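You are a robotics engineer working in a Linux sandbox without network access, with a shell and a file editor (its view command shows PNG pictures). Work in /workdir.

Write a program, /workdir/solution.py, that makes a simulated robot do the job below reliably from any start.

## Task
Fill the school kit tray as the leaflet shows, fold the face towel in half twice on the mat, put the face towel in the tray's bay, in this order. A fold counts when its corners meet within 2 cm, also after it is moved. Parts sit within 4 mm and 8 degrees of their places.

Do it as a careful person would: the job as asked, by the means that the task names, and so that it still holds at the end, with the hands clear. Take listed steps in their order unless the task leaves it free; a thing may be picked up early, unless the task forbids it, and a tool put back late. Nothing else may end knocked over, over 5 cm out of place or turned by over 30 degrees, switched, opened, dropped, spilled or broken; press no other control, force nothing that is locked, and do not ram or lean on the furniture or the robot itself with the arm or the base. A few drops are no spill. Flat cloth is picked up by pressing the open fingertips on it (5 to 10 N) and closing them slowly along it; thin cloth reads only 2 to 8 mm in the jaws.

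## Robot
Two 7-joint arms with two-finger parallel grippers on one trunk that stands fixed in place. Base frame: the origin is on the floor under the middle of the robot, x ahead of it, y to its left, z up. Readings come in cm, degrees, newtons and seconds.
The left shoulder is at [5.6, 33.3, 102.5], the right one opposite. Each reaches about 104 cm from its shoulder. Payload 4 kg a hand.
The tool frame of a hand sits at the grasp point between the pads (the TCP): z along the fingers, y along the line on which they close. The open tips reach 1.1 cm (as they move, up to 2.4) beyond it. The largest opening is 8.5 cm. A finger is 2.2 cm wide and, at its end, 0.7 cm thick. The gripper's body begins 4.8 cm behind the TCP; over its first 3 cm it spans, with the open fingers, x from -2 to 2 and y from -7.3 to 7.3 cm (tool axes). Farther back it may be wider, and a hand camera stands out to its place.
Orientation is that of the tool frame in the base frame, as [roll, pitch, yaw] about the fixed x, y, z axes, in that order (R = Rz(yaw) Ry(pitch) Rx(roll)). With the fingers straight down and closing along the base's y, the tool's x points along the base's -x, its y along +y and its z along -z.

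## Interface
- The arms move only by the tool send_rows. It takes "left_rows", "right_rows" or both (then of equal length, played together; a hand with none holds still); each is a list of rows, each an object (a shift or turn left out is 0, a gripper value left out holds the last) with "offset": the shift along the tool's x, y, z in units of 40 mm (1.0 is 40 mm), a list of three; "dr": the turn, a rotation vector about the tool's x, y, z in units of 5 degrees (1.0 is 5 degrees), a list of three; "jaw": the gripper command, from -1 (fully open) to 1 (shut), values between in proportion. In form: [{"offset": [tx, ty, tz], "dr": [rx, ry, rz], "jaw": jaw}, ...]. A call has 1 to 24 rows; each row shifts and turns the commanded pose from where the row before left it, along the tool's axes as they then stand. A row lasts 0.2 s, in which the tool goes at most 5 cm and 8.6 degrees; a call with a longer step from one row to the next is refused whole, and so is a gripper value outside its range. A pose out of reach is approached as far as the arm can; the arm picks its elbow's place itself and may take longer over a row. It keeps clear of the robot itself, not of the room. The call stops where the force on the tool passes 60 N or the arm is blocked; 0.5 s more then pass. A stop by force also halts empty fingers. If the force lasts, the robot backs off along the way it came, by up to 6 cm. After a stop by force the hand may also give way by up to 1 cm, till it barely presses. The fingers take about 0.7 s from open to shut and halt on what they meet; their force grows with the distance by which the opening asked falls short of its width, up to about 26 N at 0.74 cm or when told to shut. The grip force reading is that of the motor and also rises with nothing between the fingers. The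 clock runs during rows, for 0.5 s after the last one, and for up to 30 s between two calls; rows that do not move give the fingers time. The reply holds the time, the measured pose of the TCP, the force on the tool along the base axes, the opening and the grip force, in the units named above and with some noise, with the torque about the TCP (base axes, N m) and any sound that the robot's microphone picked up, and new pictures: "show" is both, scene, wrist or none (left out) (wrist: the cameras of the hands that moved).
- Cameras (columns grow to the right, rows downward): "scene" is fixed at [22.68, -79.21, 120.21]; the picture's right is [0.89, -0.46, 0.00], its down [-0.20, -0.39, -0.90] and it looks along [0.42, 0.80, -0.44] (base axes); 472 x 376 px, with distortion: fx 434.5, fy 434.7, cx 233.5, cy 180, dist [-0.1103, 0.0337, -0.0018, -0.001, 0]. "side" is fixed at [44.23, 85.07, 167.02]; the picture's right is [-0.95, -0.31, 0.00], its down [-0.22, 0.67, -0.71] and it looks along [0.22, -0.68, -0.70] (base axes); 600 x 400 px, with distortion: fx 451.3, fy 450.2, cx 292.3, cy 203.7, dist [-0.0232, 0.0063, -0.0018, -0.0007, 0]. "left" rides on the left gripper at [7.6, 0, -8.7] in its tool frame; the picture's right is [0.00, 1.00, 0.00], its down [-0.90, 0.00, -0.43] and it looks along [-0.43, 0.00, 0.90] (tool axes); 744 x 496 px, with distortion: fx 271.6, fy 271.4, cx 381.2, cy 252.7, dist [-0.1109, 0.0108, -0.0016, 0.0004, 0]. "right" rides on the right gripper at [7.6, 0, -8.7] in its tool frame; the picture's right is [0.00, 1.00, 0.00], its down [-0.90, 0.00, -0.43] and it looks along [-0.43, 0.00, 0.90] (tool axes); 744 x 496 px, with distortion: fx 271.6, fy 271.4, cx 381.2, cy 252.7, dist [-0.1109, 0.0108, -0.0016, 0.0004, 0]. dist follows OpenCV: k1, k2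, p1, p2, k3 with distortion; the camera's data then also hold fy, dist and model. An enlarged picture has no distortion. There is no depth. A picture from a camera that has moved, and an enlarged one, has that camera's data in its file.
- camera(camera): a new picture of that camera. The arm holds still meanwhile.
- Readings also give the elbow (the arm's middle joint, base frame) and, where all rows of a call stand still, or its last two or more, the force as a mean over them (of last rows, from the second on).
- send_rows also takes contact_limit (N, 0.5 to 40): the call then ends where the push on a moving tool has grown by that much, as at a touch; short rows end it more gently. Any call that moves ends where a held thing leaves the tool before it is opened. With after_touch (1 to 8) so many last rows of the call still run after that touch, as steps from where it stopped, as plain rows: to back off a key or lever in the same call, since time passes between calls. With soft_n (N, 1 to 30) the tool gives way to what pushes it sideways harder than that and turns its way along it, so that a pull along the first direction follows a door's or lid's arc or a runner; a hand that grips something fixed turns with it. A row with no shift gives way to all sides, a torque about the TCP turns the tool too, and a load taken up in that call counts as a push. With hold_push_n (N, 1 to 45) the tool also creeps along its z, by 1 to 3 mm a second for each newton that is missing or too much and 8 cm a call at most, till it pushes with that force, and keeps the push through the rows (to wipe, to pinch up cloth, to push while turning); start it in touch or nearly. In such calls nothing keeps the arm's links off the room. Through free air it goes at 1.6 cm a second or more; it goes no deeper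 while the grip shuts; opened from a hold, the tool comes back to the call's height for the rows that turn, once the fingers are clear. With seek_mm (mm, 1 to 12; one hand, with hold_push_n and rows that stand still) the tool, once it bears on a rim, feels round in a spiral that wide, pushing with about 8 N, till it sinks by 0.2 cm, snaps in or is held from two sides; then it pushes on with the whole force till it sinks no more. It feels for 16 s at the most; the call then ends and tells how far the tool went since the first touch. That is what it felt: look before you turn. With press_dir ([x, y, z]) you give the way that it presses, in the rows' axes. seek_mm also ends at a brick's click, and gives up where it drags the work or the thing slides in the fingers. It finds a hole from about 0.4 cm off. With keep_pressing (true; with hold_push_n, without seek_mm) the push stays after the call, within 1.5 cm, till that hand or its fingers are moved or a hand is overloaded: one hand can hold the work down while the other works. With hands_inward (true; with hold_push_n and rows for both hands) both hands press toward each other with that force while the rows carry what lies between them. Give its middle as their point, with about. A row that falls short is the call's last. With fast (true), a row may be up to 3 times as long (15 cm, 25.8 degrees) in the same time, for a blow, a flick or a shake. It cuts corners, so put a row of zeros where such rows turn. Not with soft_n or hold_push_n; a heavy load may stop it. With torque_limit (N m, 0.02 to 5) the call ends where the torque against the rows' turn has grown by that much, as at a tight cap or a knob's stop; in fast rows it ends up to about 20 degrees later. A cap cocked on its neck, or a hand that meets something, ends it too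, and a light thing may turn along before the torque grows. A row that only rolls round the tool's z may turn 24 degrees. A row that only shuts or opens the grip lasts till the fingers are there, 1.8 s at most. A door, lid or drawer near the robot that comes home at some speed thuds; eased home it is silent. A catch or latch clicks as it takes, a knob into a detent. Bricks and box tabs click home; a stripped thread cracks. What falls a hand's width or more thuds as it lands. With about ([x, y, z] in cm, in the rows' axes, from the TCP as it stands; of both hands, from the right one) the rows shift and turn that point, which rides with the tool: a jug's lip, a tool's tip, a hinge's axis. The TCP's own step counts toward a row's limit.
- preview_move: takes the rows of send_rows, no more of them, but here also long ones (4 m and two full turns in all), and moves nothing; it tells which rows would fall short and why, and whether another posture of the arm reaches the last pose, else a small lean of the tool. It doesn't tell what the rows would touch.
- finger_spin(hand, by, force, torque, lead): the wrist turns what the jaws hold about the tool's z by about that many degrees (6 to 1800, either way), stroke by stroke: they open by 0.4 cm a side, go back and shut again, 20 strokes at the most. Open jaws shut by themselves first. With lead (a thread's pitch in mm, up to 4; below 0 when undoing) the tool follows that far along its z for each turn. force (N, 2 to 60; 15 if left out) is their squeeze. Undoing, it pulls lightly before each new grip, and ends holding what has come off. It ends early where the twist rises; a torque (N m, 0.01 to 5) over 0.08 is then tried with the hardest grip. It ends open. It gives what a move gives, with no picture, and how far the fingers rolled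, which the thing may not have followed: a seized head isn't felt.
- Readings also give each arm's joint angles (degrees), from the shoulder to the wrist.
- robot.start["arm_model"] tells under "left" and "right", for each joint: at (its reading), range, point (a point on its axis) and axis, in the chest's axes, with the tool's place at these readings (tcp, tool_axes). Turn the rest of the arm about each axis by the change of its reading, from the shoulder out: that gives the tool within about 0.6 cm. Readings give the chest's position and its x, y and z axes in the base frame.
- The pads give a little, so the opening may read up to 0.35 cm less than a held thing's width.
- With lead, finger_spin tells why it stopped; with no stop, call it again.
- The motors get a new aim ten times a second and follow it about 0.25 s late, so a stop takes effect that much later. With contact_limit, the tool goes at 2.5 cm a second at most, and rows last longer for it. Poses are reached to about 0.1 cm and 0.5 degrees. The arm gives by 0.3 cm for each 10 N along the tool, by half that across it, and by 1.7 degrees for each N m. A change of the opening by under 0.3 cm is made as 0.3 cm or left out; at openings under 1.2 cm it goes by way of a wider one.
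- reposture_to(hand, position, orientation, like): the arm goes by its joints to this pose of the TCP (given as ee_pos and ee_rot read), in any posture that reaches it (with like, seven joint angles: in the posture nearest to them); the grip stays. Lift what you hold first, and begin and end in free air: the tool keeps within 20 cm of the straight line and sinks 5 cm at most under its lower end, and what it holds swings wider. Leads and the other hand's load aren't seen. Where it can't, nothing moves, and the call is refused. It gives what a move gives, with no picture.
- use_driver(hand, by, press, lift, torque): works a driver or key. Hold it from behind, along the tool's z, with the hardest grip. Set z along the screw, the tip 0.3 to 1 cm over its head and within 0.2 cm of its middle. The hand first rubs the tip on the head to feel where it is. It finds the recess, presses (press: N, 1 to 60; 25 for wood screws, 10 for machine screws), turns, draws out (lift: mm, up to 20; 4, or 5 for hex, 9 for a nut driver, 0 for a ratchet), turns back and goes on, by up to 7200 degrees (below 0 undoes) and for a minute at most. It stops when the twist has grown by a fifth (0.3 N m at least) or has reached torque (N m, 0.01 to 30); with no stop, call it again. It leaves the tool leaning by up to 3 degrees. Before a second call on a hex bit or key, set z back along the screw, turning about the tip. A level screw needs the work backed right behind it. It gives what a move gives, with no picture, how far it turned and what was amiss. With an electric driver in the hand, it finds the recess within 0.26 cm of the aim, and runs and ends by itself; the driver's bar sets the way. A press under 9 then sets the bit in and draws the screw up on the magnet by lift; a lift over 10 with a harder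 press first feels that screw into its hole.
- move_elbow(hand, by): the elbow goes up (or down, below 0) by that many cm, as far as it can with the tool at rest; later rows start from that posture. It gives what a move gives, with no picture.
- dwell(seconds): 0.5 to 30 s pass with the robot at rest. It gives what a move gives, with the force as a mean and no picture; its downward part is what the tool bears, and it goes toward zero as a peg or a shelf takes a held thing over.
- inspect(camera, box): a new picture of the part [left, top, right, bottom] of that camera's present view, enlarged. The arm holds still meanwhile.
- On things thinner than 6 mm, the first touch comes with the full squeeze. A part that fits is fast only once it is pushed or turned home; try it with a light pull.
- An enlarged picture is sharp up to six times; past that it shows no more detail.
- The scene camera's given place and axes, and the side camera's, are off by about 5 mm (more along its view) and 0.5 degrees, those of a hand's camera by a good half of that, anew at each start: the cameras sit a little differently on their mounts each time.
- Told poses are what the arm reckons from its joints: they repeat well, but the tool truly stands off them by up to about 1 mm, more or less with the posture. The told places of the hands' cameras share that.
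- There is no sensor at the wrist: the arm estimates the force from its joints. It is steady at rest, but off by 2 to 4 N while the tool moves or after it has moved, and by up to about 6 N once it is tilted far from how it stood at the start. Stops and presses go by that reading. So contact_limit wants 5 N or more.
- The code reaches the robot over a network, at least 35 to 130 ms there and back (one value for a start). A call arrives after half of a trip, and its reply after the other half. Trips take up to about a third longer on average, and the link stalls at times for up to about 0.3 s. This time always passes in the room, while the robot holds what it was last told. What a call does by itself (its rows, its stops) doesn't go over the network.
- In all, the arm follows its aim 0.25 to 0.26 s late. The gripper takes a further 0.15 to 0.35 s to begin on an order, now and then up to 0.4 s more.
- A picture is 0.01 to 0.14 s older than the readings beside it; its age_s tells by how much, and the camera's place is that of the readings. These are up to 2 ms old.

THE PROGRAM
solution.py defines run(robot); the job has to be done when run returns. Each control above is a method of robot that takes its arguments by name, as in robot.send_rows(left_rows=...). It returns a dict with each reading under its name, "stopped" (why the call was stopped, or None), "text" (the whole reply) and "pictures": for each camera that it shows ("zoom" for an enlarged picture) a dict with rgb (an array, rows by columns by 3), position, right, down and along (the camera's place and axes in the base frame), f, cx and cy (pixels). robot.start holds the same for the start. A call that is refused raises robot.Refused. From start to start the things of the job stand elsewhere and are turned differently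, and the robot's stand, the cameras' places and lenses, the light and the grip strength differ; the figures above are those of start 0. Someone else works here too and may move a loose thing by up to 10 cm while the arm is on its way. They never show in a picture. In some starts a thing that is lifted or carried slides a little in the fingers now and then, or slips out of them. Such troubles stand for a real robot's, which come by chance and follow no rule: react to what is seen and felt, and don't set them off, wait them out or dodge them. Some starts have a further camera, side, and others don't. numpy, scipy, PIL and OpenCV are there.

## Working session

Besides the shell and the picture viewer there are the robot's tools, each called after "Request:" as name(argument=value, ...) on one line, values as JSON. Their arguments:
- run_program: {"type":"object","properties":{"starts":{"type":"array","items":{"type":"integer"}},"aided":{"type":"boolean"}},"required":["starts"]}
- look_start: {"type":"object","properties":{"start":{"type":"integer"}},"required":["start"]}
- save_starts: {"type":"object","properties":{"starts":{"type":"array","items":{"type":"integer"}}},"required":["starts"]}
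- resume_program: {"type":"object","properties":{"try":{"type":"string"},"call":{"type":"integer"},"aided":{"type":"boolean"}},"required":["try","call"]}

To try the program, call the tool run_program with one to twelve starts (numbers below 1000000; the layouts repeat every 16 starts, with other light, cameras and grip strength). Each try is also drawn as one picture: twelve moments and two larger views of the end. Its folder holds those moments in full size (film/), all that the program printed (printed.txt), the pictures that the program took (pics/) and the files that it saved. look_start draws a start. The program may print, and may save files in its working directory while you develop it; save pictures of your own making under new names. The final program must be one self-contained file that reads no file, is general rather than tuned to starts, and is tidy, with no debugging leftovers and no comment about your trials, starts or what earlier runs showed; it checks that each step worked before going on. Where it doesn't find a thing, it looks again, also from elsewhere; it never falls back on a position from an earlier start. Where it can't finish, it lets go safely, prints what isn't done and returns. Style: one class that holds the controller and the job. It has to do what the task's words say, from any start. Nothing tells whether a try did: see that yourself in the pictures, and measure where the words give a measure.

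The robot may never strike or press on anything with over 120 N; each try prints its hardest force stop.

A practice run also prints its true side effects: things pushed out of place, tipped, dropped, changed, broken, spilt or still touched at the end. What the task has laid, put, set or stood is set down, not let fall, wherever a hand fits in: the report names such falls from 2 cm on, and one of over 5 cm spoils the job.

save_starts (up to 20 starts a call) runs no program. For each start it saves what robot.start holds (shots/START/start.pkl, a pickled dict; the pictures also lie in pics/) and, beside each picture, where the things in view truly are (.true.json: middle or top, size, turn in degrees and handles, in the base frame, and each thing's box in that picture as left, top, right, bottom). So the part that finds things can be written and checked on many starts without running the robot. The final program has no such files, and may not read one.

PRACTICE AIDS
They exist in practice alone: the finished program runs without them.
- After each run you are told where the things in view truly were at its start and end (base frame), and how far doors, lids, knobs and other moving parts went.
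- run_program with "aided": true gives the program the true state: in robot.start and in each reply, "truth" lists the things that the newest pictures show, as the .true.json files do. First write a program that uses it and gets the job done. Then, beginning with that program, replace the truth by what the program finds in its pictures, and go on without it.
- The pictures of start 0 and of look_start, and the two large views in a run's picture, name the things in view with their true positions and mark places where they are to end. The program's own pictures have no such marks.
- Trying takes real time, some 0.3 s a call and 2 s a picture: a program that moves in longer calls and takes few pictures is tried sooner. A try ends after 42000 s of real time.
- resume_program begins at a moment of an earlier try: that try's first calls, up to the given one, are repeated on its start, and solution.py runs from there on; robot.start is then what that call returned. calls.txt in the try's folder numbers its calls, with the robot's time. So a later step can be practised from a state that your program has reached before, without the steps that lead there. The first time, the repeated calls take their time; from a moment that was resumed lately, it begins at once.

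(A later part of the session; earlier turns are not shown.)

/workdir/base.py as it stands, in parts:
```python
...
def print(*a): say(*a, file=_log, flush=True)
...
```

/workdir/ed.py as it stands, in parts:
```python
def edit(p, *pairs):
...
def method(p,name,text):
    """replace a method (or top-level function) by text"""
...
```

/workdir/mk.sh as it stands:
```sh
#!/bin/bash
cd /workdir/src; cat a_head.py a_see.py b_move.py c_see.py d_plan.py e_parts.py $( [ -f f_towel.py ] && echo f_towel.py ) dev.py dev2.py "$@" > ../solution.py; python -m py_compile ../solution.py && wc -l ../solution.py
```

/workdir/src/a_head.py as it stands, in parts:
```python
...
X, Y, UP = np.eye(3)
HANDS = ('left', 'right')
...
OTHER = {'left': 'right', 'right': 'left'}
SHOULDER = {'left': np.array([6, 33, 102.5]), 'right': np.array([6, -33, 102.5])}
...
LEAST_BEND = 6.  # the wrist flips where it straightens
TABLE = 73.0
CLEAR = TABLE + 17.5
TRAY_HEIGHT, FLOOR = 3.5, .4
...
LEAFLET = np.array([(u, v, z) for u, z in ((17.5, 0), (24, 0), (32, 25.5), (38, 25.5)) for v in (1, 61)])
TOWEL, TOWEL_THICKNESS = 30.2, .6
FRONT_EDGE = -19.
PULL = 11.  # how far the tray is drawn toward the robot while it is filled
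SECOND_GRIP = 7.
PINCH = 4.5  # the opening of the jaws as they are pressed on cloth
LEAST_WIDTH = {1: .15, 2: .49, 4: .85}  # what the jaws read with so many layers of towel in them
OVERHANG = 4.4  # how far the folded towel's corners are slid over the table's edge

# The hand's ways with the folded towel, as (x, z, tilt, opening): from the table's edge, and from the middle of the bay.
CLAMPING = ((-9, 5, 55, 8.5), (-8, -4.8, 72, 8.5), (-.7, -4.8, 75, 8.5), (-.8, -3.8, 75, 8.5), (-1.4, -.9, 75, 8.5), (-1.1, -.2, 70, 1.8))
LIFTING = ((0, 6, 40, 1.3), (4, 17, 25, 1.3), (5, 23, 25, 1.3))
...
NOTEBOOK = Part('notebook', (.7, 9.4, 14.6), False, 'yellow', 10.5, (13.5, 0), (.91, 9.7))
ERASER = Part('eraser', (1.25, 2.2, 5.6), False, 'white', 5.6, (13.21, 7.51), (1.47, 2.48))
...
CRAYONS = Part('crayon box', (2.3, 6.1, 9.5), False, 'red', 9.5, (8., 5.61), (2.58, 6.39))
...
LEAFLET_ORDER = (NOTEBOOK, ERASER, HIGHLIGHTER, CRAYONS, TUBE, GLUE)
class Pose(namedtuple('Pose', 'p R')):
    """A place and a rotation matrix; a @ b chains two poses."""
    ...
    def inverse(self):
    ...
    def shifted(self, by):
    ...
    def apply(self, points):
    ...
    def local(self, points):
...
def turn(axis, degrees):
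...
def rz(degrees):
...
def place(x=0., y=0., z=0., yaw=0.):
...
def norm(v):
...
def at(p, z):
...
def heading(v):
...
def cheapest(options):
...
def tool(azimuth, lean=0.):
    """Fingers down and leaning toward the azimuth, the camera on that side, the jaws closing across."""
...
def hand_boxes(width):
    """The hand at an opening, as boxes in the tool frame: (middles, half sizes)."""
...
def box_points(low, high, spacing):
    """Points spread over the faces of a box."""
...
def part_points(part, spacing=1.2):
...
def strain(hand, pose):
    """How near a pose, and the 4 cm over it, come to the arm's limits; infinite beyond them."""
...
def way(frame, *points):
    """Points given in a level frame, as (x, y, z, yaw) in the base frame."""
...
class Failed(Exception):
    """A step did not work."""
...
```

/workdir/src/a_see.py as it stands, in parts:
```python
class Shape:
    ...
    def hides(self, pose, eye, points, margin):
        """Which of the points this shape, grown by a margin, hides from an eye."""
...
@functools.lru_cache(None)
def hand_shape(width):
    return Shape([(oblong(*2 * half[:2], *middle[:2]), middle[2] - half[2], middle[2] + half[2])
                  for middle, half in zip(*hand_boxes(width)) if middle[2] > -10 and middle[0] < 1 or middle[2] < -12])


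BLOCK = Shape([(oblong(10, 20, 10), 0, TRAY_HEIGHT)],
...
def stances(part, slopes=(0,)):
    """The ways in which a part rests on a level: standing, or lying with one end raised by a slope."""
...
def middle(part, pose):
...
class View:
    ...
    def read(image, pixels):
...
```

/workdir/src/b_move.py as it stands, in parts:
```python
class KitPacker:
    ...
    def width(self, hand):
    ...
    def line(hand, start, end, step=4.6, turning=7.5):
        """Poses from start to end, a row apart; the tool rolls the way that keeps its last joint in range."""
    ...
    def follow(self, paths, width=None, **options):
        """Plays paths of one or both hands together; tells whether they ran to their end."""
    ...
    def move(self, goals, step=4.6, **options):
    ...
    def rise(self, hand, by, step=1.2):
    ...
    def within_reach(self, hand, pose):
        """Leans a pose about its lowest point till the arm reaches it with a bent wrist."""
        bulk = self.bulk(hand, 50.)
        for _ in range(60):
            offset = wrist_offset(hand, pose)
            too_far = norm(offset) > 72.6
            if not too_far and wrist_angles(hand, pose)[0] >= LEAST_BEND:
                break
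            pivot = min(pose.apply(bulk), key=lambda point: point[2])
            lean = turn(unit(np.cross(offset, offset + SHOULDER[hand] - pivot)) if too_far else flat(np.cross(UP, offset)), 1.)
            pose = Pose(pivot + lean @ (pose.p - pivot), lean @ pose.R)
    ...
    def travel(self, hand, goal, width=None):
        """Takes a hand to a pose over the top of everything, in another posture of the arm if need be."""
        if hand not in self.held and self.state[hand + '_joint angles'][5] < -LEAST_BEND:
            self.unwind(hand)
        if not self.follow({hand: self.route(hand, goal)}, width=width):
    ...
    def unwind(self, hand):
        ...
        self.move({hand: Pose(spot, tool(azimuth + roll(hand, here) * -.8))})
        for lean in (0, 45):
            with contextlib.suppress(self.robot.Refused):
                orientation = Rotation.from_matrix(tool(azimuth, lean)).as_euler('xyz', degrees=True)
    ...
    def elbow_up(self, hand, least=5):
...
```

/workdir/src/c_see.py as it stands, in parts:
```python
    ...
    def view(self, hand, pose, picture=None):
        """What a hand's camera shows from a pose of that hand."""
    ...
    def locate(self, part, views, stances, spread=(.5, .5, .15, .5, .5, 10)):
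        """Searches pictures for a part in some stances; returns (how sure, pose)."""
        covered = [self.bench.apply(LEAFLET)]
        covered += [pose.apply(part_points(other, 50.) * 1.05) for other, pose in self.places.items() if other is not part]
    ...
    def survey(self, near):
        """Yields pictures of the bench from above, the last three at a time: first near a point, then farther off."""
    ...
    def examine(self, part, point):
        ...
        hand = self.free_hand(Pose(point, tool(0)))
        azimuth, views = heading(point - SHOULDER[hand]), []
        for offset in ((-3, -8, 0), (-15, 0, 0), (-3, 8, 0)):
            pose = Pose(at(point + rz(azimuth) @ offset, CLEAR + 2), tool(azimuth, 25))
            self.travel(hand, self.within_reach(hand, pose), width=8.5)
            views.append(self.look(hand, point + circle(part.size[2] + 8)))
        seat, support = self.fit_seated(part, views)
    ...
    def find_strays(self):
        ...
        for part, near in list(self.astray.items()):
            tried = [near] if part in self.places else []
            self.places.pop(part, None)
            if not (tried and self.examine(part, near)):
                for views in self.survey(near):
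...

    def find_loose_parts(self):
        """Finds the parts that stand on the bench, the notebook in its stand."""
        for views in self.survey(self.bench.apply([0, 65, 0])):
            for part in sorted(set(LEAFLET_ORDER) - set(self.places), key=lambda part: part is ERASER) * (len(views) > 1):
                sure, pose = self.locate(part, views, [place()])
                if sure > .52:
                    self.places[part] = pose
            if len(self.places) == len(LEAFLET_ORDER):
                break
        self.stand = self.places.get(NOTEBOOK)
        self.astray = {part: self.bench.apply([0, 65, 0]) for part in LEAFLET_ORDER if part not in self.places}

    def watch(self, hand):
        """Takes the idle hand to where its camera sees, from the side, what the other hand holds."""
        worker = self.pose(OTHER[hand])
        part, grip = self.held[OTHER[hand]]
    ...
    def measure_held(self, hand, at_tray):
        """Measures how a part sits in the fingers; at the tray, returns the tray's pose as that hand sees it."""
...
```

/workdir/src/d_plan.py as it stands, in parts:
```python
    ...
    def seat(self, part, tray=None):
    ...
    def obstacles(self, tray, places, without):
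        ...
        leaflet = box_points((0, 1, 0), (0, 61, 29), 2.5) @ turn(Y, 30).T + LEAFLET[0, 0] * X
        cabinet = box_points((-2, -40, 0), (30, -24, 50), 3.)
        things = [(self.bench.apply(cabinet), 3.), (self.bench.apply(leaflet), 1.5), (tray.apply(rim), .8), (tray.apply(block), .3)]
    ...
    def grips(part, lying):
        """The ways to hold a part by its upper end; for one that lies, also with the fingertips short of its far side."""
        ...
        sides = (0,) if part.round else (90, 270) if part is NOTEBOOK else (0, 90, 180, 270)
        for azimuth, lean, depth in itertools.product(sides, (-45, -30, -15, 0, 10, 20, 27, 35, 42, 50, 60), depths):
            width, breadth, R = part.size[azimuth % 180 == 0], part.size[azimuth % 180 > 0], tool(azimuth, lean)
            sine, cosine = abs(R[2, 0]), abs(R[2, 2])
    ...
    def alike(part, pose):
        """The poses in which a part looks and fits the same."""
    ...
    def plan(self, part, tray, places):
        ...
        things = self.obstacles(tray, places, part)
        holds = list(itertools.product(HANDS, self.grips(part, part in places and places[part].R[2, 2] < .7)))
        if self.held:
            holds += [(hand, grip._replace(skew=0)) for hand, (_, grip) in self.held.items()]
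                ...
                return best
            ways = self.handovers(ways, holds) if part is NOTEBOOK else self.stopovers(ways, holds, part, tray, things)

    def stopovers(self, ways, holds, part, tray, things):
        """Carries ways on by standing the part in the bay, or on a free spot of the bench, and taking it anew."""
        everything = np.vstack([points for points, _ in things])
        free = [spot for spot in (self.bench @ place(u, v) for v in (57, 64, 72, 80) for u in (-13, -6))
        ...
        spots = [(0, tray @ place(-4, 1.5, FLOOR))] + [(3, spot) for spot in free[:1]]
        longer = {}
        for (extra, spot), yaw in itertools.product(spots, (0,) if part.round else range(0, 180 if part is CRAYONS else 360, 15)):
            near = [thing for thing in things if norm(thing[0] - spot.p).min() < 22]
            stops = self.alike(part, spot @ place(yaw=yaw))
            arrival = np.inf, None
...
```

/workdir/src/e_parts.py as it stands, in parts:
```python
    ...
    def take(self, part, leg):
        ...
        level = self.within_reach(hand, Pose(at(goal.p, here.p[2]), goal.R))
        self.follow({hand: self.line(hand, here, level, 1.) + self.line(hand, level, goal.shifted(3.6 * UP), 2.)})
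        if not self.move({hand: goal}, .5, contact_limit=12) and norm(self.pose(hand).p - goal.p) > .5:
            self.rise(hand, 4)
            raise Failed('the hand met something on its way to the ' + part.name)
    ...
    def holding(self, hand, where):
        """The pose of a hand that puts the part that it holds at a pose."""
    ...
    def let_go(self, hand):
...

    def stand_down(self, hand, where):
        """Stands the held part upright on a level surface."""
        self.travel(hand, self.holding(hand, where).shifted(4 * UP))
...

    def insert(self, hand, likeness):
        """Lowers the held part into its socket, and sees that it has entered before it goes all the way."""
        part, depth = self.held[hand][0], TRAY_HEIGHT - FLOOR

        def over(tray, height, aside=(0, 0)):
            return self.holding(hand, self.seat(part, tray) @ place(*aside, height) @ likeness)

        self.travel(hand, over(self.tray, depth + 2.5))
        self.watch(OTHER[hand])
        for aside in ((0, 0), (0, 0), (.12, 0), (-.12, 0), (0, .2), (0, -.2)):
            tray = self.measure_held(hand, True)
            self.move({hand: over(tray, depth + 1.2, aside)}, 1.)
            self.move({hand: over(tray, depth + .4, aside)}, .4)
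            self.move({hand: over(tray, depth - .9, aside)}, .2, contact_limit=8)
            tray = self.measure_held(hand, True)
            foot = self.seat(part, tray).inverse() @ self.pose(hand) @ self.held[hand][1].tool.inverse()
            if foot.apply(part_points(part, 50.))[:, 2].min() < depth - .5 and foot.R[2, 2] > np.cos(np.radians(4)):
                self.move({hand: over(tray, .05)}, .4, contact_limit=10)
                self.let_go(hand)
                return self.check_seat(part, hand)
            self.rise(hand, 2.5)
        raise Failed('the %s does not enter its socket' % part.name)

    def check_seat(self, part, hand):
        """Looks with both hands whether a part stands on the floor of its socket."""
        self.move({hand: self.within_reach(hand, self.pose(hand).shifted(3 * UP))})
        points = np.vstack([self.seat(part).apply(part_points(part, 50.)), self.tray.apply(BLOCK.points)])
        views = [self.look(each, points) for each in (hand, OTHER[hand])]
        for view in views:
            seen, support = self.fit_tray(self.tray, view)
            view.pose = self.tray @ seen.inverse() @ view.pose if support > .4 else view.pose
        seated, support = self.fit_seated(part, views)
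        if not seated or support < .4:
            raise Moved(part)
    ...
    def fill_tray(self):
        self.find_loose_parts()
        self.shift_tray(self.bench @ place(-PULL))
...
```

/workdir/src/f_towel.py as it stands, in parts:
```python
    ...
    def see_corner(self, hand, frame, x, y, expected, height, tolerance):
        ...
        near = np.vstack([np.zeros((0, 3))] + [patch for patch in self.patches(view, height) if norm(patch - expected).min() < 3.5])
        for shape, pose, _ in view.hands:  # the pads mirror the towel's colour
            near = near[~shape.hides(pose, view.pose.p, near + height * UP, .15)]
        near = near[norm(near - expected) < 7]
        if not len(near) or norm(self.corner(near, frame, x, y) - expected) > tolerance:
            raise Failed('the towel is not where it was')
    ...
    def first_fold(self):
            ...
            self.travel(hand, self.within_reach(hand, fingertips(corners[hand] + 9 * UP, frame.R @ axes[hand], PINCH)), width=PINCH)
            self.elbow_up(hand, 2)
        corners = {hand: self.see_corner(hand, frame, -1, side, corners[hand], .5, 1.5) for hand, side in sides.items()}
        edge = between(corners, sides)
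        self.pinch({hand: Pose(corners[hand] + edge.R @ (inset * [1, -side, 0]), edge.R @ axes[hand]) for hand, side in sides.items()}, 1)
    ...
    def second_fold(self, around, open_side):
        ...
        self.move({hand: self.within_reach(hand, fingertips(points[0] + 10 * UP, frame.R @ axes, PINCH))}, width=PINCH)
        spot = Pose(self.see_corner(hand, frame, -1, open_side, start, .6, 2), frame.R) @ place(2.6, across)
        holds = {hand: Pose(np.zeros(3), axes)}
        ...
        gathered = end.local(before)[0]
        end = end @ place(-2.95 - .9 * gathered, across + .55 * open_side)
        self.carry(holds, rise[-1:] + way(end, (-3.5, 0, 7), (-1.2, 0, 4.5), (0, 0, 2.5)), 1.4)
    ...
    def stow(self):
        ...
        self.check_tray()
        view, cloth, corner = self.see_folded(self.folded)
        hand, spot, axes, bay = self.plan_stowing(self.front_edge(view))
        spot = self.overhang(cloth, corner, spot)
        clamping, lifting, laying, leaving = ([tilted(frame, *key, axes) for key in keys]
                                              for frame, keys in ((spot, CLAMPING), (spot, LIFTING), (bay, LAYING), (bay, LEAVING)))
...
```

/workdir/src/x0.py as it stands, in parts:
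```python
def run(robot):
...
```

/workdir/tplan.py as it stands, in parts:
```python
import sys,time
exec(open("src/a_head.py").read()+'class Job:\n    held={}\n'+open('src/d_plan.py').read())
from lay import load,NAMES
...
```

```bash
cd /workdir; grep -v "^      err\|picture" runs/038_start200/log.txt | awk '($1<=175 && ($5=="L"||/REFUSED/)) || /^==/' | cut -c1-150 | head -64; python - <<'E'
import re,glob,numpy as np
for d in sorted(glob.glob('runs/03[78]_*')):
    o=[]
    for h in 'LR':
        Q=np.array([eval(m[1]) for l in open(d+'/log.txt') for m in [re.search(r' \d+ %s \[.* q (\[.*?\])'%h,l)] if m])
        o.append('%s q1 %d..%d q2 %d..%d q3 %d..%d q4 %d q6 %d'%(h,Q[:,0].min(),Q[:,0].max(),Q[:,1].min(),Q[:,1].max(),Q[:,2].min(),Q[:,2].max(),Q[:,3].max(),Q[:,5].min()))
    print(d[5:],*o,open(d+'/log.txt').read().count('leant'),open(d+'/log.txt').read().count('== unwind'))
E
```

```text
1 t6 send 24 L [ 46.03  27.94 107.06] F [-1.7, 1.0, 0.9] w 8.52 0.1 q [76, -9, 58, 111, 18, 51, -18] 
2 t6 send 1 L [ 46.07  27.99 107.04] F [-1.4, -0.1, -1.2] w 8.52 0.1 q [73, -10, 55, 112, 19, 50, -26] 
7 t15 send 10 L [ 42.94  52.07 100.07] F [-1.9, 1.0, -1.2] w 8.52 0.1 q [91, -26, 103, 105, 26, 61, 3] 
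== calibrate real 53
== calibrate real 78
12 t28 send 17 L [68.62  1.28 96.83] F [-2.0, 0.6, -0.6] w 8.52 0.0 q [175, -48, 123, 80, 61, 46, -39] 
== survey real 97
17 t33 send 11 L [54.45 24.98 97.88] F [-1.3, -1.5, -0.9] w 8.52 0.1 q [143, -18, 121, 119, 54, 30, -59] 
20 t37 send 10 L [65.53 44.97 97.92] F [-0.4, 0.8, 0.5] w 8.52 0.0 q [123, -39, 116, 97, 52, 38, -26] 
== shift real 129
23 t46 send 10 L [42.96 51.94 99.92] F [-0.3, -0.1, -0.8] w 8.52 0.1 q [90, -31, 96, 105, 33, 64, -4] 
24 t48 move 0 L [42.99 51.95 99.89] F [-0.4, -0.3, -1.2] w 8.52 0.0 q [101, -17, 123, 105, 12, 57, 18] 
== take notebook real 257
37 t82 send 20 L [70.98 26.95 90.9 ] F [-3.5, 0.6, -1.8] w 2.33 0.1 q [150, -60, 145, 59, -16, 69, -81] 
42 t86 send 2 L [70.99 26.83 91.02] F [-4.2, 0.9, -1.3] w 2.33 0.0 q [150, -60, 145, 58, -16, 69, -81] 
43 t88 send 8 L [71.07 26.83 87.37] F [-3.8, -1.3, -1.3] w 2.33 0.1 q [150, -63, 146, 60, -16, 66, -79] 
44 t89 send 1 L [71.07 26.84 87.38] F [-4.0, -1.2, -1.2] w 0.72 23.7 q [150, -63, 146, 60, -16, 66, -79] 
45 t91 send 6 L [71.05 26.89 91.41] F [-2.7, -0.4, -2.1] w 0.72 23.1 q [150, -60, 146, 58, -17, 70, -81] 
== pass real 304
46 t95 send 15 L [63.5   4.51 93.13] F [-3.1, -1.1, -2.0] w 0.72 23.8 q [168, -60, 138, 59, -11, 71, -84] 
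52 t101 send 1 L [63.33  4.06 93.14] F [-3.2, 1.4, -0.6] w 0.72 24.2 q [169, -60, 139, 57, -10, 72, -85] 
57 t112 send 1 L [63.35  3.98 93.09] F [-2.5, -1.2, -1.0] w 3.05 0.0 q [169, -60, 138, 57, -10, 72, -85] 
58 t114 send 6 L [64.48 16.12 97.29] F [-3.5, 0.3, -0.5] w 3.05 0.1 q [160, -59, 138, 51, -9, 86, -80] 
59 t119 send 17 L [ 42.95  51.91 100.08] F [-0.1, 0.1, -1.2] w 3.05 0.1 q [97, -19, 116, 105, 16, 58, 14] 
== insert real 413
61 t128 send 18 L [50.46 -8.51 93.4 ] F [-2.3, -0.3, -1.7] w 8.52 0.1 q [172, -49, 116, 96, 35, 33, 20] 
== check seat real 746
== take eraser real 773
142 t212 send 24 L [76.89 31.72 87.58] F [0.8, -0.4, -0.1] w 2.88 0.1 q [173, -60, 139, 58, 65, 71, -89] 
143 t213 send 1 L [77.   31.75 85.46] F [0.4, 1.6, 0.6] w 2.88 0.0 q [173, -61, 139, 60, 66, 69, -91] 
148 t217 send 3 L [76.99 31.55 82.88] F [0.2, 1.0, 1.5] w 2.88 0.1 q [173, -63, 140, 61, 67, 67, -94] 
149 t219 send 7 L [77.   31.64 79.43] F [-0.7, 0.0, 0.7] w 2.88 0.1 q [172, -66, 139, 62, 72, 65, -97] 
150 t220 send 1 L [76.99 31.63 79.42] F [-0.7, 0.0, 0.7] w 1.27 14.2 q [172, -66, 139, 62, 72, 65, -97] 
151 t221 send 2 L [76.99 31.63 80.95] F [0.5, 0.9, -1.8] w 1.27 15.1 q [172, -65, 138, 62, 71, 66, -96] 
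== stand down real 818
152 t225 send 24 L [68.75  8.71 83.18] F [-0.3, 1.3, -1.2] w 1.27 14.8 q [176, -80, 91, 70, 96, 90, -75]  left hand out of reach, approached as far as
== unwind real 832
153 t226 send 5 L [68.81  8.95 85.11] F [-0.3, 1.5, -1.1] w 1.27 14.7 q [175, -76, 95, 69, 91, 88, -74]  left hand out of reach, approached as far as 
154 t229 send 10 L [ 45.7   36.61 106.5 ] F [-0.7, -0.5, 0.0] w 1.27 15.1 q [124, -49, 74, 90, 48, 102, -79] 
155 reposture_to REFUSED it found no way there; nothing moved
156 t232 send 11 L [ 45.78  36.46 106.55] F [-2.1, -1.0, -0.1] w 1.27 14.6 q [89, -103, 51, 131, 68, 51, -75] 
157 reposture_to REFUSED it found no way there; nothing moved
158 t234 send 7 L [ 45.76  36.28 106.46] F [-1.5, -1.1, -1.0] w 1.27 14.7 q [86, -117, 58, 134, 71, 40, -65] stopped in row 4 (left hand): the arm was
159 t239 send 24 L [50.54  2.92 94.87] F [-3.0, 1.3, -0.9] w 1.27 14.2 q [162, -71, 81, 84, 56, 81, -68]  stops so far: 1
160 t241 send 15 L [51.64 -4.84 92.11] F [-2.3, 0.9, -0.8] w 1.27 14.8 q [175, -66, 92, 80, 61, 75, -55]  left hand out of reach, approached as far as
== recover the left arm cannot get there real 903
161 t247 send 24 L [ 42.91  52.02 100.06] F [-0.1, 1.2, -2.1] w 1.27 14.6 q [98, -61, 67, 105, 60, 93, -32]  stops so far: 1
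162 t250 move 0 L [ 42.93  51.96 100.12] F [-1.0, 1.2, -1.4] w 1.27 14.7 q [102, -16, 124, 105, 11, 57, 19]  stops so far: 1
== stand down real 974
167 t264 send 24 L [51.44 -5.15 88.21] F [-1.7, 0.4, -0.4] w 1.27 14.7 q [176, -68, 92, 95, 82, 70, -50]  left hand out of reach, approached as far as
== unwind real 993
168 t266 send 4 L [ 51.56  -4.92 103.2 ] F [-2.0, 0.2, -0.8] w 1.27 15.8 q [175, -53, 88, 81, 63, 78, -37]  stops so far: 1
169 t268 send 10 L [ 45.76  36.39 106.72] F [-0.4, -1.3, -0.8] w 1.27 14.7 q [124, -46, 77, 90, 46, 100, -42]  stops so far: 1
170 reposture_to REFUSED it found no way there; nothing moved
171 t271 send 11 L [ 45.82  36.39 106.57] F [-2.0, -0.9, -0.6] w 1.27 14.5 q [86, -101, 55, 133, 69, 44, -39]  stops so far: 1
172 t278 repo 0 L [ 45.88  36.46 106.51] F [-0.5, 0.0, -1.4] w 1.27 14.3 q [-22, -13, -12, 131, -19, 17, 20]  stops so far: 1
173 t283 send 24 L [ 54.58 -24.64  84.78] F [-2.3, 2.0, -0.8] w 1.27 14.2 q [28, 65, -54, 64, 64, 49, -28]  stops so far: 1
174 t285 send 4 L [ 55.28 -28.8   83.37] F [-3.9, 0.8, -0.9] w 1.27 14.9 q [32, 71, -58, 52, 62, 53, -17]  stops so far: 1
== take eraser real 1140
== insert real 1185
== check seat real 1283
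== take highlighter real 1308
== insert real 1343
== check seat real 1442
037_start21 L q1 -3..112 q2 -44..63 q3 2..122 q4 124 q6 25 R q1 -20..83 q2 -4..82 q3 -16..16 q4 118 q6 29 0 0
037_start34 L q1 -35..90 q2 -4..86 q3 -29..81 q4 120 q6 6 R q1 -11..58 q2 -4..68 q3 1..24 q4 112 q6 41 0 0
037_start35 L q1 -40..39 q2 -3..72 q3 -39..5 q4 110 q6 35 R q1 -52..77 q2 -3..79 q3 -55..33 q4 122 q6 18 0 0
037_start36 L q1 -29..79 q2 -3..58 q3 -19..57 q4 111 q6 30 R q1 -48..46 q2 -3..66 q3 -40..9 q4 111 q6 23 0 0
037_start39 L q1 -38..83 q2 -4..84 q3 -31..49 q4 119 q6 6 R q1 -6..59 q2 -5..66 q3 4..36 q4 112 q6 26 0 0
037_start41 L q1 -39..87 q2 -4..84 q3 -29..53 q4 119 q6 9 R q1 -8..61 q2 -5..67 q3 4..34 q4 112 q6 17 0 0
037_start42 L q1 -52..19 q2 -3..68 q3 -43..2 q4 110 q6 38 R q1 -52..93 q2 -3..83 q3 -56..33 q4 122 q6 16 0 0
037_start45 L q1 -49..82 q2 -4..64 q3 -40..58 q4 110 q6 23 R q1 -38..72 q2 -3..80 q3 -31..1 q4 120 q6 27 0 0
037_start46 L q1 -60..86 q2 -4..65 q3 -52..64 q4 112 q6 23 R q1 -34..73 q2 -4..79 q3 -27..5 q4 120 q6 27 0 0
037_start51 L q1 -32..26 q2 -3..71 q3 -26..2 q4 110 q6 36 R q1 -68..92 q2 -3..84 q3 -64..36 q4 122 q6 19 0 0
037_start52 L q1 -38..69 q2 -3..60 q3 -26..35 q4 110 q6 30 R q1 -44..23 q2 -3..71 q3 -36..3 q4 111 q6 37 0 0
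037_start61 L q1 -59..82 q2 -4..64 q3 -50..61 q4 111 q6 23 R q1 -36..73 q2 -4..79 q3 -30..2 q4 120 q6 27 0 0
038_start200 L q1 -84..176 q2 -117..74 q3 -83..146 q4 134 q6 17 R q1 -77..96 q2 -3..82 q3 -56..49 q4 122 q6 15 1 2
038_start201 L q1 -63..84 q2 -27..79 q3 -31..86 q4 145 q6 10 R q1 -6..61 q2 -5..68 q3 -7..39 q4 112 q6 32 0 0
038_start202 L q1 -82..76 q2 -4..74 q3 -74..78 q4 113 q6 26 R q1 -75..92 q2 -4..80 q3 -66..53 q4 122 q6 18 0 0
038_start203 L q1 -53..62 q2 -3..71 q3 -47..44 q4 116 q6 17 R q1 -69..96 q2 -3..82 q3 -39..73 q4 122 q6 25 0 0
038_start204 L q1 -84..88 q2 -3..77 q3 -86..64 q4 132 q6 18 R q1 -64..74 q2 -3..74 q3 -64..42 q4 140 q6 13 0 1
038_start205 L q1 -21..107 q2 -15..73 q3 0..131 q4 119 q6 22 R q1 -71..84 q2 -4..76 q3 -40..29 q4 120 q6 21 0 0
038_start206 L q1 -18..108 q2 -15..72 q3 -10..133 q4 119 q6 20 R q1 -70..83 q2 -3..75 q3 -39..62 q4 121 q6 21 0 0
038_start207 L q1 -27..78 q2 -3..65 q3 -32..55 q4 117 q6 20 R q1 -70..76 q2 -3..74 q3 -47..8 q4 121 q6 13 0 0
038_start208 L q1 -56..53 q2 -4..69 q3 -50..35 q4 116 q6 18 R q1 -75..93 q2 -3..80 q3 -48..51 q4 122 q6 21 0 0
038_start209 L q1 -32..56 q2 -3..63 q3 -30..56 q4 115 q6 22 R q1 -78..92 q2 -3..81 q3 -85..58 q4 122 q6 15 0 0
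038_start210 L q1 -165..68 q2 -67..71 q3 -148..113 q4 145 q6 15 R q1 -18..57 q2 -5..66 q3 -12..27 q4 112 q6 37 0 7
038_start214 L q1 -79..94 q2 -30..82 q3 -25..83 q4 145 q6 10 R q1 -11..64 q2 -5..66 q3 -13..33 q4 112 q6 28 0 0
```

```bash
cd /workdir; ls runs/016_start* | head -12; for d in runs/01[0-9]_* runs/02[0-4]*; do echo -n "${d:5}: "; cat $d/printed.txt 2>/dev/null | tr '\n' ' ' | cut -c1-230; echo; done | grep -i "slip\|left the\|no longer\|notebook" | head -30; grep -l "left the tool" runs/*/log.txt runs/*/printed.txt 2>/dev/null | tr '\n' ' '; df -h /workdir | tail -1
```

```text
runs/016_start16:
calls.txt
film
film.png
log.txt
pics
printed.txt
shots.pkl
solution.py

runs/016_start17:
calls.txt
017_start21: [notebook: the notebook does not enter its socket] ERROR Failed('not found: notebook') seated 0 calls 165 sim 259.0 real 741 
018_start18: [eraser: something slipped out of the fingers] [eraser: the jaws missed the eraser] seated 6 calls 308 sim 518.4 real 1698 
018_start23: [crayon box: the left arm cannot get there] [crayon box: something slipped out of the fingers] [crayon box: the left arm cannot get there] [crayon box: the left arm cannot get there] [crayon box: the left arm cannot get there] ERR
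runs/014_start0/log.txt runs/034_start41/log.txt runs/038_start204/log.txt runs/007_start13/printed.txt runs/007_start14/printed.txt /dev/vda        252G  4.1G   78G   6% /
```

```bash
cd /workdir; for d in runs/00[79]_* runs/01[0-368]_*; do echo -n "${d:5}: "; cat $d/printed.txt 2>/dev/null | grep -i "slip\|left the\|no longer\|\[" | head -2 | tr '\n' ' ' | cut -c1-150; echo; done | awk 'NF>1' | cut -c1-170 | head -70; ls -la runs/016_start16/log.txt runs/018_start18/log.txt; grep -c . runs/016_start*/log.txt | tr '\n' ' '
```

```text
007_start1: repost right at [ 57.98 -19.5   95.  ] err [-0.02  0.    0.  ] [ 0.2 -0.1  0.3] F [0.1, -1.6, 0.3] w 8.52 0.0 q [14, 35, 0, 75, 0, 69, -14] t 8.6  rep
007_start13: repost right at [57.99 -9.53 94.97] err [-0.01 -0.03 -0.03] [0.  0.  0.2] F [-0.6, -0.8, -0.3] w 8.52 0.0 q [22, 40, -4, 67, 2, 74, -26] t 9.2  repost
007_start14: repost right at [57.99 -9.53 94.99] err [-0.01 -0.03 -0.01] [-0.1 -0.   0.1] F [0.3, 0.4, -0.2] w 8.52 0.0 q [26, 40, 3, 67, -2, 74, -23] t 8.9  repos
007_start5: repost right at [57.96 -4.49 95.01] err [-0.04  0.01  0.01] [-0.   0.2  0.1] F [0.9, 0.2, -0.2] w 8.5 0.0 q [30, 43, 4, 60, -3, 77, -27] t 9.4  repost
009_start101: 6 [-1.4 -0.5  0. ] [-0.9  0.6  0.3] 0.52 75.1 314 
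009_start117: 7 [0.5 0.2 0.7] [-1.4  1.1  0. ] 0.51 75.3 360 
009_start21: 1 [-3.9  0.4  2.7] [-3.5  0.8  2.5] 0.47 76.5 192 
009_start37: 2 [ 2.3 -0.3  0.8] [1.2 0.1 1. ] 0.52 75.0 188 
009_start5: 0 [-4.3  0.5  2.1] [-4.   2.   2.5] 0.46 76.4 225 
009_start53: 3 [ 1.5 -0.8  0.1] [0.5 0.6 1.2] 0.52 75.2 258 
009_start69: 4 [-1.3 -0.7  0.3] [-0.1  1.4  0.6] 0.53 75.0 330 
009_start85: 5 [-1.  -0.5  0.3] [0.1 0.9 0.8] 0.53 75.0 305 
010_start101:     got = runpy.run_path("solution.py")["run"](Robot())     carry(b, [[x0, y0, 73.2], [x0 - 1, y0, 78], [49.5, y, 86]], offs, Rs) 
010_start117:     got = runpy.run_path("solution.py")["run"](Robot())     carry(b, [[x0, y0, 73.2], [x0 - 1, y0, 78], [49.5, y, 86]], offs, Rs) 
010_start21: f1 [ 1.5 -0.1  0.9] [0.8 0.2 0.8] 0.52 75.1 1 f2 [[0.8, -1.6, 0.1], [0.3, 0.7, -0.3], [-0.4, 0.5, -0.8], [-0.6, 0.3, 0.9]] 0.28 76.9 
010_start37:     got = runpy.run_path("solution.py")["run"](Robot())     carry(b, [[x0, y0, 73.2], [x0 - 1, y0, 78], [49.5, y, 86]], offs, Rs) 
010_start5:     got = runpy.run_path("solution.py")["run"](Robot())     carry(b, [[x0, y0, 73.2], [x0 - 1, y0, 78], [49.5, y, 86]], offs, Rs) 
010_start53:     got = runpy.run_path("solution.py")["run"](Robot())     carry(b, [[x0, y0, 73.2], [x0 - 1, y0, 78], [49.5, y, 86]], offs, Rs) 
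010_start69:     got = runpy.run_path("solution.py")["run"](Robot())     carry(b, [[x0, y0, 73.2], [x0 - 1, y0, 78], [49.5, y, 86]], offs, Rs) 
010_start85:     got = runpy.run_path("solution.py")["run"](Robot())     carry(b, [[x0, y0, 73.2], [x0 - 1, y0, 78], [49.5, y, 86]], offs, Rs) 
011_start101: f1 [-0.8  0.2  0.3] [0.5 0.5 0.7] | var 6 f2 [[-0.6, 1.2, -1.6], [0.4, 2.1, -0.7], [0.5, 1.4, -2.0]] T 1 [[0.3, 1.7, -1.1], [1.4, 3.0, -0.2], [5.0, 4.
011_start117: f1 [-1.5 -0.7  0.1] [-0.4  0.5  1.6] | var 7 f2 [[-0.3, 1.5, -1.9], [0.0, 2.1, -1.2], [1.2, 2.2, -2.0]] T 1 [[-0.3, 1.2, -1.3], [0.6, 2.6, -0.7], [3.8
011_start133: f1 [ 0.2 -1.1  0.7] [ 1.3 -0.1  1.5] | var 8 f2 [[0.7, -0.7, 1.4], [2.0, -1.4, 0.0], [1.7, -0.1, 0.8]] T 2 [[-1.3, -0.7, 0.9], [-0.5, -4.8, 0.0], [-0.
011_start149: f1 [-0.2 -1.5  0.6] [ 1.2 -0.4  1.5] | var 9 f2 [[0.3, -1.5, 1.2], [0.6, -2.0, -0.4], [3.4, -4.3, 1.3]] T 2 [[-7.6, 8.3, 0.0], [-0.8, -0.8, 0.0], [-5.
011_start165: f1 [-1.3 -0.9  0.3] [-0.2  0.2  1.6] | var 10 f2 [[-1.4, 0.7, -1.7], [-1.0, 1.7, -1.0], [0.1, 1.6, -2.0]] T 2 [[0.1, 1.7, -1.3], [-0.2, 2.3, -0.8], [9
011_start181: f1 [-0.8 -0.6  0.5] [ 0.  -0.1  0.7] | var 11 f2 [[-0.5, 0.5, -1.4], [0.7, 1.9, -0.6], [0.4, 1.1, -1.9]] T 2 [[-0.2, 1.0, -2.3], [1.0, 1.8, -1.7], [3.
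011_start21: f1 [-1.1 -1.2  0.4] [ 0.3 -0.1  1.5] | var 1 f2 [[0.2, -2.4, 2.3], [0.6, -1.6, 0.1], [3.2, -2.1, 1.6]] T 0 [[-0.2, -8.5, -2.1], [1.2, 0.4, -0.7], [1.8
011_start37: f1 [-1.3 -1.3  0.3] [ 1.2 -0.6  1.4] | var 2 f2 [[-0.7, 4.2, -1.7], [-0.5, 3.4, -1.0], [0.6, 5.6, -2.0]] T 0 [[-0.5, 4.9, -1.6], [-0.1, 3.6, -1.0], [1
011_start5: f1 [ 0.  -1.2  0.7] [ 0.6 -0.2  1.5] | var 0 f2 [[0.0, -0.7, 1.3], [0.9, -1.5, -0.3], [1.4, 0.4, 0.4]] T 0 [[-0.6, -1.0, 1.1], [0.5, -1.5, -0.5], [1.2
011_start53: f1 [-0.7 -1.1  0.5] [ 1.3 -0.4  1.5] | var 3 f2 [[0.6, 1.3, -1.5], [0.6, 2.2, -0.9], [1.5, 2.5, -2.0]] T 0 [[1.3, 2.9, -1.5], [1.2, 3.1, -0.9], [2.4, 
011_start69: f1 [-0.5 -0.7  0.5] [1.  0.2 1.5] | var 4 f2 [[-2.9, -2.9, 1.0], [-5.9, -3.6, 0.0], [-7.6, -11.6, 2.3]] T 1 [[-13.0, -11.5, 3.9], [-15.0, -10.1, 2.1],
011_start85: f1 [-1.8 -1.1  0. ] [0.  0.  1.5] | var 5 f2 [[0.0, -1.0, 1.7], [0.4, -1.0, -0.5], [3.0, -0.4, 0.5]] T 1 [[-1.8, -1.6, 0.0], [-0.3, -1.7, -0.4], [0.7,
012_start101: O wipe 1 f1 [-0.3  0.7  0.8] [0.  1.3 0.6] pos 5.5 T 3 604 
012_start117: U wipe 1 f1 [0.3 0.3 0.6] [-1.2  1.8  1.3] pos 5.5 T 0 712 
012_start133: O wipe 0 f1 [-0.2  0.3  0.7] [0.3 1.  0.6] pos 4 T 2 658 
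012_start149: U wipe 0 f1 [0.2 0.8 0.6] [0.7 1.5 1.6] pos 4 T 3 625 
012_start165: O wipe 1 f1 [-0.2  0.7  0.8] [0.2 1.2 0.6] pos 4 T 0 678 
012_start181: U wipe 1 f1 [0.1 1.1 0.5] [-0.5  1.8  0.6] pos 4 T 1 695 
012_start21: U wipe 0 f1 [0.6 0.2 0.6] [0.2 1.2 1.3] pos 7.2 T 1 627 
012_start37: O wipe 1 f1 [0.4 0.1 1.1] [0.8 0.7 0.3] pos 7.2 T 2 650 
012_start5: O wipe 0 f1 [-0.3  0.9  0.7] [0.7 1.6 0.4] pos 7.2 T 0 698 
012_start53: U wipe 1 f1 [0.2 0.6 0.6] [2.1 1.1 1.2] pos 7.2 T 3 718 
012_start69: O wipe 0 f1 [-0.1  0.1  0.9] [-0.4  0.8  0.6] pos 5.5 T 1 606 
012_start85: U wipe 0 f1 [ 0.3 -0.1  0.6] [0.6 0.8 1.5] pos 5.5 T 2 615 
013_start101: O wipe 0 f1 [ 2.6 -2.4  0.6] [-1.1 -1.3  0.9] T 2 1 571 
013_start117: O wipe 0 f1 [ 2.8 -2.8  0.2] [-0.9 -1.3  0.9] T 3 1 638 
013_start133: O wipe 0 f1 [0.1 0.1 0.8] [0.6 1.2 0.5] T 0 2 575 
013_start149: O wipe 0 f1 [-0.8  0.5  0.7] [0.5 1.4 0.5] T 1 2 662 
013_start165: O wipe 0 f1 [-5.7 -1.7  0.9] [-6.3 -1.   2.2] T 2 2 543 
013_start181: O wipe 0 f1 [ 2.1 -2.1  0.6] [-1.  -1.2  1. ] T 3 2 530 
013_start21: O wipe 0 f1 [-0.8  1.2  0.7] [0.2 1.4 0.9] T 1 0 578 
013_start37: O wipe 0 f1 [ 2.6 -2.3  0.4] [-0.9 -1.2  1. ] T 2 0 540 
013_start5: O wipe 0 f1 [-0.5  1.1  0.6] [0.4 1.6 0.5] T 0 0 554 
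013_start53: O wipe 0 f1 [ 3.2 -3.  -0.3] [-0.1 -1.1  0.3] T 3 0 655 
013_start69: O wipe 0 f1 [-0.5  0.3  0.7] [0.1 1.2 0.6] T 0 1 573 
013_start85: O wipe 0 f1 [-0.9  1.   0.6] [0.1 1.5 0.6] T 1 1 600 
018_start16: [eraser: the eraser does not sit in the fingers as it should] [highlighter: the highlighter does not sit in its socket] [highlighter: no hand can take
018_start18: [eraser: something slipped out of the fingers] [eraser: the jaws missed the eraser] seated 6 calls 308 sim 518.4 real 1698 
018_start21: [glue stick: the tray is not where it was] [glue stick: the tray is not where it was] [glue stick: the tray is not where it was] [glue stick: the tray
018_start23: [crayon box: the left arm cannot get there] [crayon box: something slipped out of the fingers] [crayon box: the left arm cannot get there] [crayon box
-rw-r--r-- 1 agent agent  2670 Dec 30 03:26 runs/016_start16/log.txt
-rw-r--r-- 1 agent agent 39875 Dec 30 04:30 runs/018_start18/log.txt
runs/016_start16/log.txt:46 runs/016_start17/log.txt:46 runs/016_start18/log.txt:46 runs/016_start19/log.txt:46 runs/016_start20/log.txt:46 runs/016_start22/log.txt:46 runs/016_start23/log.txt:46 runs/016_start24/log.txt:46 runs/016_start25/log.txt:46 runs/016_start26/log.txt:46 runs/016_start27/log.txt:46 runs/016_start28/log.txt:46 
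```

```bash
cd /workdir; cat ed.py; cat > /tmp/e1.py <<'E'
from ed import *
edit('a_head.py',
("PINCH = 4.5  # the opening of the jaws as they are pressed on cloth\n",
 "PINCH = 4.5  # the opening of the jaws as they are pressed on cloth\nINSET = 1.9  # the second pinch lies so near the end that the outer finger scoops up both layers\n"),
("{1: .15, 2: .49, 4: .85}","{1: .15, 2: .49, 4: .8}"),
("OVERHANG = 4.4","OVERHANG = 5.2"),
("CLAMPING = ((-9, 5, 55, 8.5), (-8, -4.8, 72, 8.5), (-.7, -4.8, 75, 8.5), (-.8, -3.8, 75, 8.5), (-1.4, -.9, 75, 8.5), (-1.1, -.2, 70, 1.8))",
 "CLAMPING = ((-9, 5, 55, 8.5), (-8, -4.8, 72, 8.5), (-.7, -4.8, 75, 8.5), (-.8, -3.8, 75, 8.5), (-1.6, -2.2, 75, 8.5),\n            (-2, -.9, 75, 8.5), (-1.5, -.2, 67, 1.8))"),
("FRONT_EDGE = -19.\n","CABINET = (-2, -40, 0), (30, -24, 50)\nFRONT_EDGE = -19.\n"),
)
edit('a_see.py',
("""                  for middle, half in zip(*hand_boxes(width)) if middle[2] > -10 and middle[0] < 1 or middle[2] < -12])
""","""                  for middle, half in zip(*hand_boxes(width))
                  if (middle[2] > -10 and middle[0] < 1 or middle[2] < -12) and half[1] < bulkiest])
"""),
("def hand_shape(width):","def hand_shape(width, bulkiest=np.inf):"))
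edit('b_move.py',
('''        """Leans a pose about its lowest point till the arm reaches it with a bent wrist."""
''','''        """Leans a pose about its lowest point till the arm reaches it with a bent wrist; near the shoulder it rises."""
'''),
("""            too_far = norm(offset) > 72.6
""","""            too_far = norm(offset) > 72.6
            if norm(offset) < 27:
                pose = pose.shifted(.5 * UP)
                continue
"""),
("""        if hand not in self.held and self.state[hand + '_joint angles'][5] < -LEAST_BEND:
""","""        swivel, shoulder, _, _, _, wrist, _ = self.state[hand + '_joint angles']
        if hand not in self.held and (wrist < -LEAST_BEND or shoulder < -8 and abs(swivel) > 80):
"""),
("""        for lean in (0, 45):
""","""        self.elbow_up(hand, 2)
        for lean in (0, 45):
"""))
edit('c_see.py',
("covered = [self.bench.apply(LEAFLET)]","covered = [self.bench.apply(LEAFLET), self.bench.apply(box_points((-15, -80, -TABLE), CABINET[1], 200.))]"),
("""        azimuth, views = heading(point - SHOULDER[hand]), []
        for offset in ((-3, -8, 0), (-15, 0, 0), (-3, 8, 0)):
            pose = Pose(at(point + rz(azimuth) @ offset, CLEAR + 2), tool(azimuth, 25))
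            self.travel(hand, self.within_reach(hand, pose), width=8.5)
""","""        options, views = [], []
        for swing in (0, -35, 35, -70, 70):
            frame = place(*point[:2], CLEAR + 2, heading(point - SHOULDER[hand]) + swing)
            poses = [frame @ Pose(np.array(offset), tool(0, 25)) for offset in ((-3, -8, 0), (-15, 0, 0), (-3, 8, 0))]
            options.append((sum(min(30, strain(hand, pose)) for pose in poses) + abs(swing) / 5, poses))
        for pose in cheapest(options)[1]:
            self.travel(hand, self.within_reach(hand, pose), width=8.5)
"""),
("""            tried = [near] if part in self.places else []
            self.places.pop(part, None)
""","""            tried = [near] if self.places.pop(part, None) else []
"""))
method('c_see.py','find_loose_parts','''
    def find_loose_parts(self):
        """Finds the parts that stand on the bench, the notebook in its stand; what is doubtful gets a closer look later."""
        area = self.bench.apply([0, 65, 0])
        found = dict.fromkeys(sorted(LEAFLET_ORDER, key=lambda part: part is ERASER), (.25, None))
        for views in itertools.islice(self.survey(area), 1, 5):
            for part, best in found.items():
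                if best[0] < .52:
                    found[part] = sure, pose = max(best, self.locate(part, views, [place()]), key=lambda option: option[0])
                    self.places.update({part: pose} if pose else {})
            self.astray = {part: middle(part, pose) if pose else area for part, (sure, pose) in found.items() if sure < .52}
            if not self.astray:
                break
        self.stand = self.places.get(NOTEBOOK)
''')
edit('d_plan.py',
("cabinet = box_points((-2, -40, 0), (30, -24, 50), 3.)","cabinet = box_points(*CABINET, 3.)"),
("""        for azimuth, lean, depth in itertools.product(sides, (-45, -30, -15, 0, 10, 20, 27, 35, 42, 50, 60), depths):
""","""        leans = (-45, -30, -15, 0, 10, 20, 27, 35, 42, 50, 60) + (-85, 85) * lying
        for azimuth, lean, depth in itertools.product(sides, leans, depths):
"""),
("""        holds = list(itertools.product(HANDS, self.grips(part, part in places and places[part].R[2, 2] < .7)))
""","""        lying = part in places and bool(places[part].R[2, 2] < .7)
        holds = list(itertools.product(HANDS, self.grips(part, lying)))
"""),
("self.stopovers(ways, holds, part, tray, things)","self.stopovers(ways, holds, part, tray, things, lying)"),
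("""    def stopovers(self, ways, holds, part, tray, things):
        \"\"\"Carries ways on by standing the part in the bay, or on a free spot of the bench, and taking it anew.\"\"\"
""","""    def stopovers(self, ways, holds, part, tray, things, lying):
        \"\"\"Carries ways on by setting the part down in the bay, or on a free spot of the bench, and taking it anew.\"\"\"
"""),
("""        longer = {}
        for (extra, spot), yaw in itertools.product(spots, (0,) if part.round else range(0, 180 if part is CRAYONS else 360, 15)):
""","""        rests = [place(yaw=yaw) for yaw in range(0, 1 if part.round else 180 if part is CRAYONS else 360, 15)]
        rests += [place(yaw=yaw) @ stance.shifted(-part.size[2] / 2 * X) for stance in stances(part)[1:] * lying for yaw in range(0, 360, 45)]
        longer = {}
        for (extra, spot), rest in itertools.product(spots, rests):
"""),
("self.alike(part, spot @ place(yaw=yaw))","self.alike(part, spot @ rest)"))
edit('e_parts.py',
("""        self.follow({hand: self.line(hand, here, level, 1.) + self.line(hand, level, goal.shifted(3.6 * UP), 2.)})
        if not self.move({hand: goal}, .5, contact_limit=12) and norm(self.pose(hand).p - goal.p) > .5:
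""","""        near = goal.shifted(3.6 * UP)
        self.move({hand: level}, 1.)
        arrived = self.follow({hand: self.line(hand, level, near, 1.)}, contact_limit=20) and self.move({hand: goal}, .5, contact_limit=12)
        if not arrived and norm(self.pose(hand).p - goal.p) > .5:
"""),
("def stand_down(self, hand, where):\n        \"\"\"Stands the held part upright on a level surface.\"\"\"","def stand_down(self, hand, where):\n        \"\"\"Sets the held part down on a level surface.\"\"\""))
method('e_parts.py','insert','''
    def insert(self, hand, likeness):
        """Lowers the held part into its socket, and sees that it has entered before it goes all the way.

        The notebook goes in corner first, and is drawn to that end of its slot before it is set upright.
        """
        part, depth = self.held[hand][0], TRAY_HEIGHT - FLOOR
        end = np.sign((likeness @ self.held[hand][1].tool).p[1]) * (part is NOTEBOOK)
        corner = place(0, end * part.size[1] / 2)

        def over(tray, height, aside=(0, 0), slide=0., tilt=0.):
            tilting = corner @ Pose(end * slide * Y, turn(X, -end * tilt)) @ corner.inverse()
            return self.holding(hand, self.seat(part, tray) @ place(*aside, height) @ tilting @ likeness)

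        self.travel(hand, over(self.tray, depth + 2.5))
        self.watch(OTHER[hand])
        for aside in [(0, 0)] + sorted(itertools.product((0, -.13, .13, -.25, .25), (0,) if end else (0, -.16, .16)), key=norm):
            tray = self.measure_held(hand, True)
            self.move({hand: over(tray, depth + 1.2, aside, -.5, 5)}, 1.)
            self.move({hand: over(tray, depth + .4, aside, -.5, 5)}, .4)
            entered = self.move({hand: over(tray, depth - (.55 if end else .9), aside, -.5, 5)}, .2, contact_limit=8)
            if entered and end:
                self.follow({hand: [over(tray, depth - down, aside, slide, tilt) for down, slide, tilt in (
                    (.55, -.1, 5), (.55, .3, 5), (.55, .3, 3.5), (.55, .3, 2), (.6, .3, 1), (.7, .2, 0), (.9, 0, 0))]}, contact_limit=10)
            tray = self.measure_held(hand, True)
            foot = self.seat(part, tray).inverse() @ self.pose(hand) @ self.held[hand][1].tool.inverse()
            if foot.apply(part_points(part, 50.))[:, 2].min() < depth - .5 and foot.p[2] < depth - .35 and foot.R[2, 2] > .997:
                self.move({hand: over(tray, .05)}, .4, contact_limit=10)
                self.let_go(hand)
                return self.check_seat(part, hand)
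            self.rise(hand, 2.5)
        raise Failed('the %s does not enter its socket' % part.name)
''')
edit('f_towel.py',
("""        for shape, pose, _ in view.hands:  # the pads mirror the towel's colour
            near = near[~shape.hides(pose, view.pose.p, near + height * UP, .15)]
        near = near[norm(near - expected) < 7]
""","""        fingers = hand_shape(round(self.width(hand), 1), 1.)  # they mirror the towel's colour
        near = near[~fingers.hides(self.pose(hand), view.pose.p, near + height * UP, .15) & (norm(near - expected) < 7)]
"""),
("place(2.6, across)","place(INSET, across)"),
("end = end @ place(-2.95 - .9 * gathered, across + .55 * open_side)",
 "end = end @ place(.25 * (open_side > 0) - INSET - .4 - .9 * gathered, across + .55 * open_side)"),
("""        view, cloth, corner = self.see_folded(self.folded)
""","""        view, cloth, corner = self.see_folded(self.folded)
        if np.abs(self.tray.local(cloth.p)[:2]).max() < 15:
            return
"""))
E
python /tmp/e1.py; ./mk.sh x0.py; cat tplan.py | head -30
```

```text
def edit(p, *pairs):
    p='/workdir/src/'+p; s=open(p).read()
    for a,b in pairs:
        assert s.count(a)==1,(p,a,s.count(a)); s=s.replace(a,b)
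    open(p,'w').write(s)
def method(p,name,text):
    """replace a method (or top-level function) by text"""
    import re
    p='/workdir/src/'+p; s=open(p).read()
    m=re.search(r'^((?: {4})?)(@\w+[^\n]*\n\1)?def %s\('%name,s,re.M); ind=m[1]
    e=re.compile(r'\n\n+(?=%s\S)'%ind).search(s,m.end())
    end=e.start() if e else len(s.rstrip('\n'))
    new=s[:m.start()]+text.strip('\n')+s[end:] if text.strip() else s[:m.start()].rstrip('\n')+s[end:]
    open(p,'w').write(new)
1851 ../solution.py
import sys,time
exec(open("src/a_head.py").read()+'class Job:\n    held={}\n'+open('src/d_plan.py').read())
from lay import load,NAMES
np.set_printoptions(precision=1,suppress=True)
pull=float(sys.argv[1])
for s in map(int,sys.argv[2:]):
    d,T=load(s); j=Job(); b=T["tray's bay"]; j.bench=place(*b['top'][:2],TABLE,b['yaw']+90)@place(5)
    j.tray=j.bench@place(-pull)
    places={p:place(*T[n]['centre'][:2],T[n]['foot_top_z'][0],T[n]['yaw']+90) for p,n in zip(LEAFLET_ORDER,NAMES)}
    j.stand=places[NOTEBOOK]; out=[];t0=time.time()
    for p in LEAFLET_ORDER:
        c,legs=j.plan(p,j.tray,places)
        out.append('%s %.0f '%(p.name[:2],c)+'+'.join('%s%d/%d%s'%(l.hand[0].upper(),l.grip.lean,heading((l.target@l.grip.tool).R[:,1])+90,('s%g'%l.grip.skew if l.grip.skew else '')+('_' if l.grip.cost-(l.grip.lean/40)**2-l.grip.width/3>1 and p is not NOTEBOOK else '')) for l in legs or [] if l)+('T' if legs and len(legs)>1 and legs[0].target.p[2]==TABLE else ''))
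        places[p]=j.seat(p)
    print(s,' | '.join(out),'%.0fs'%(time.time()-t0),flush=True)
```

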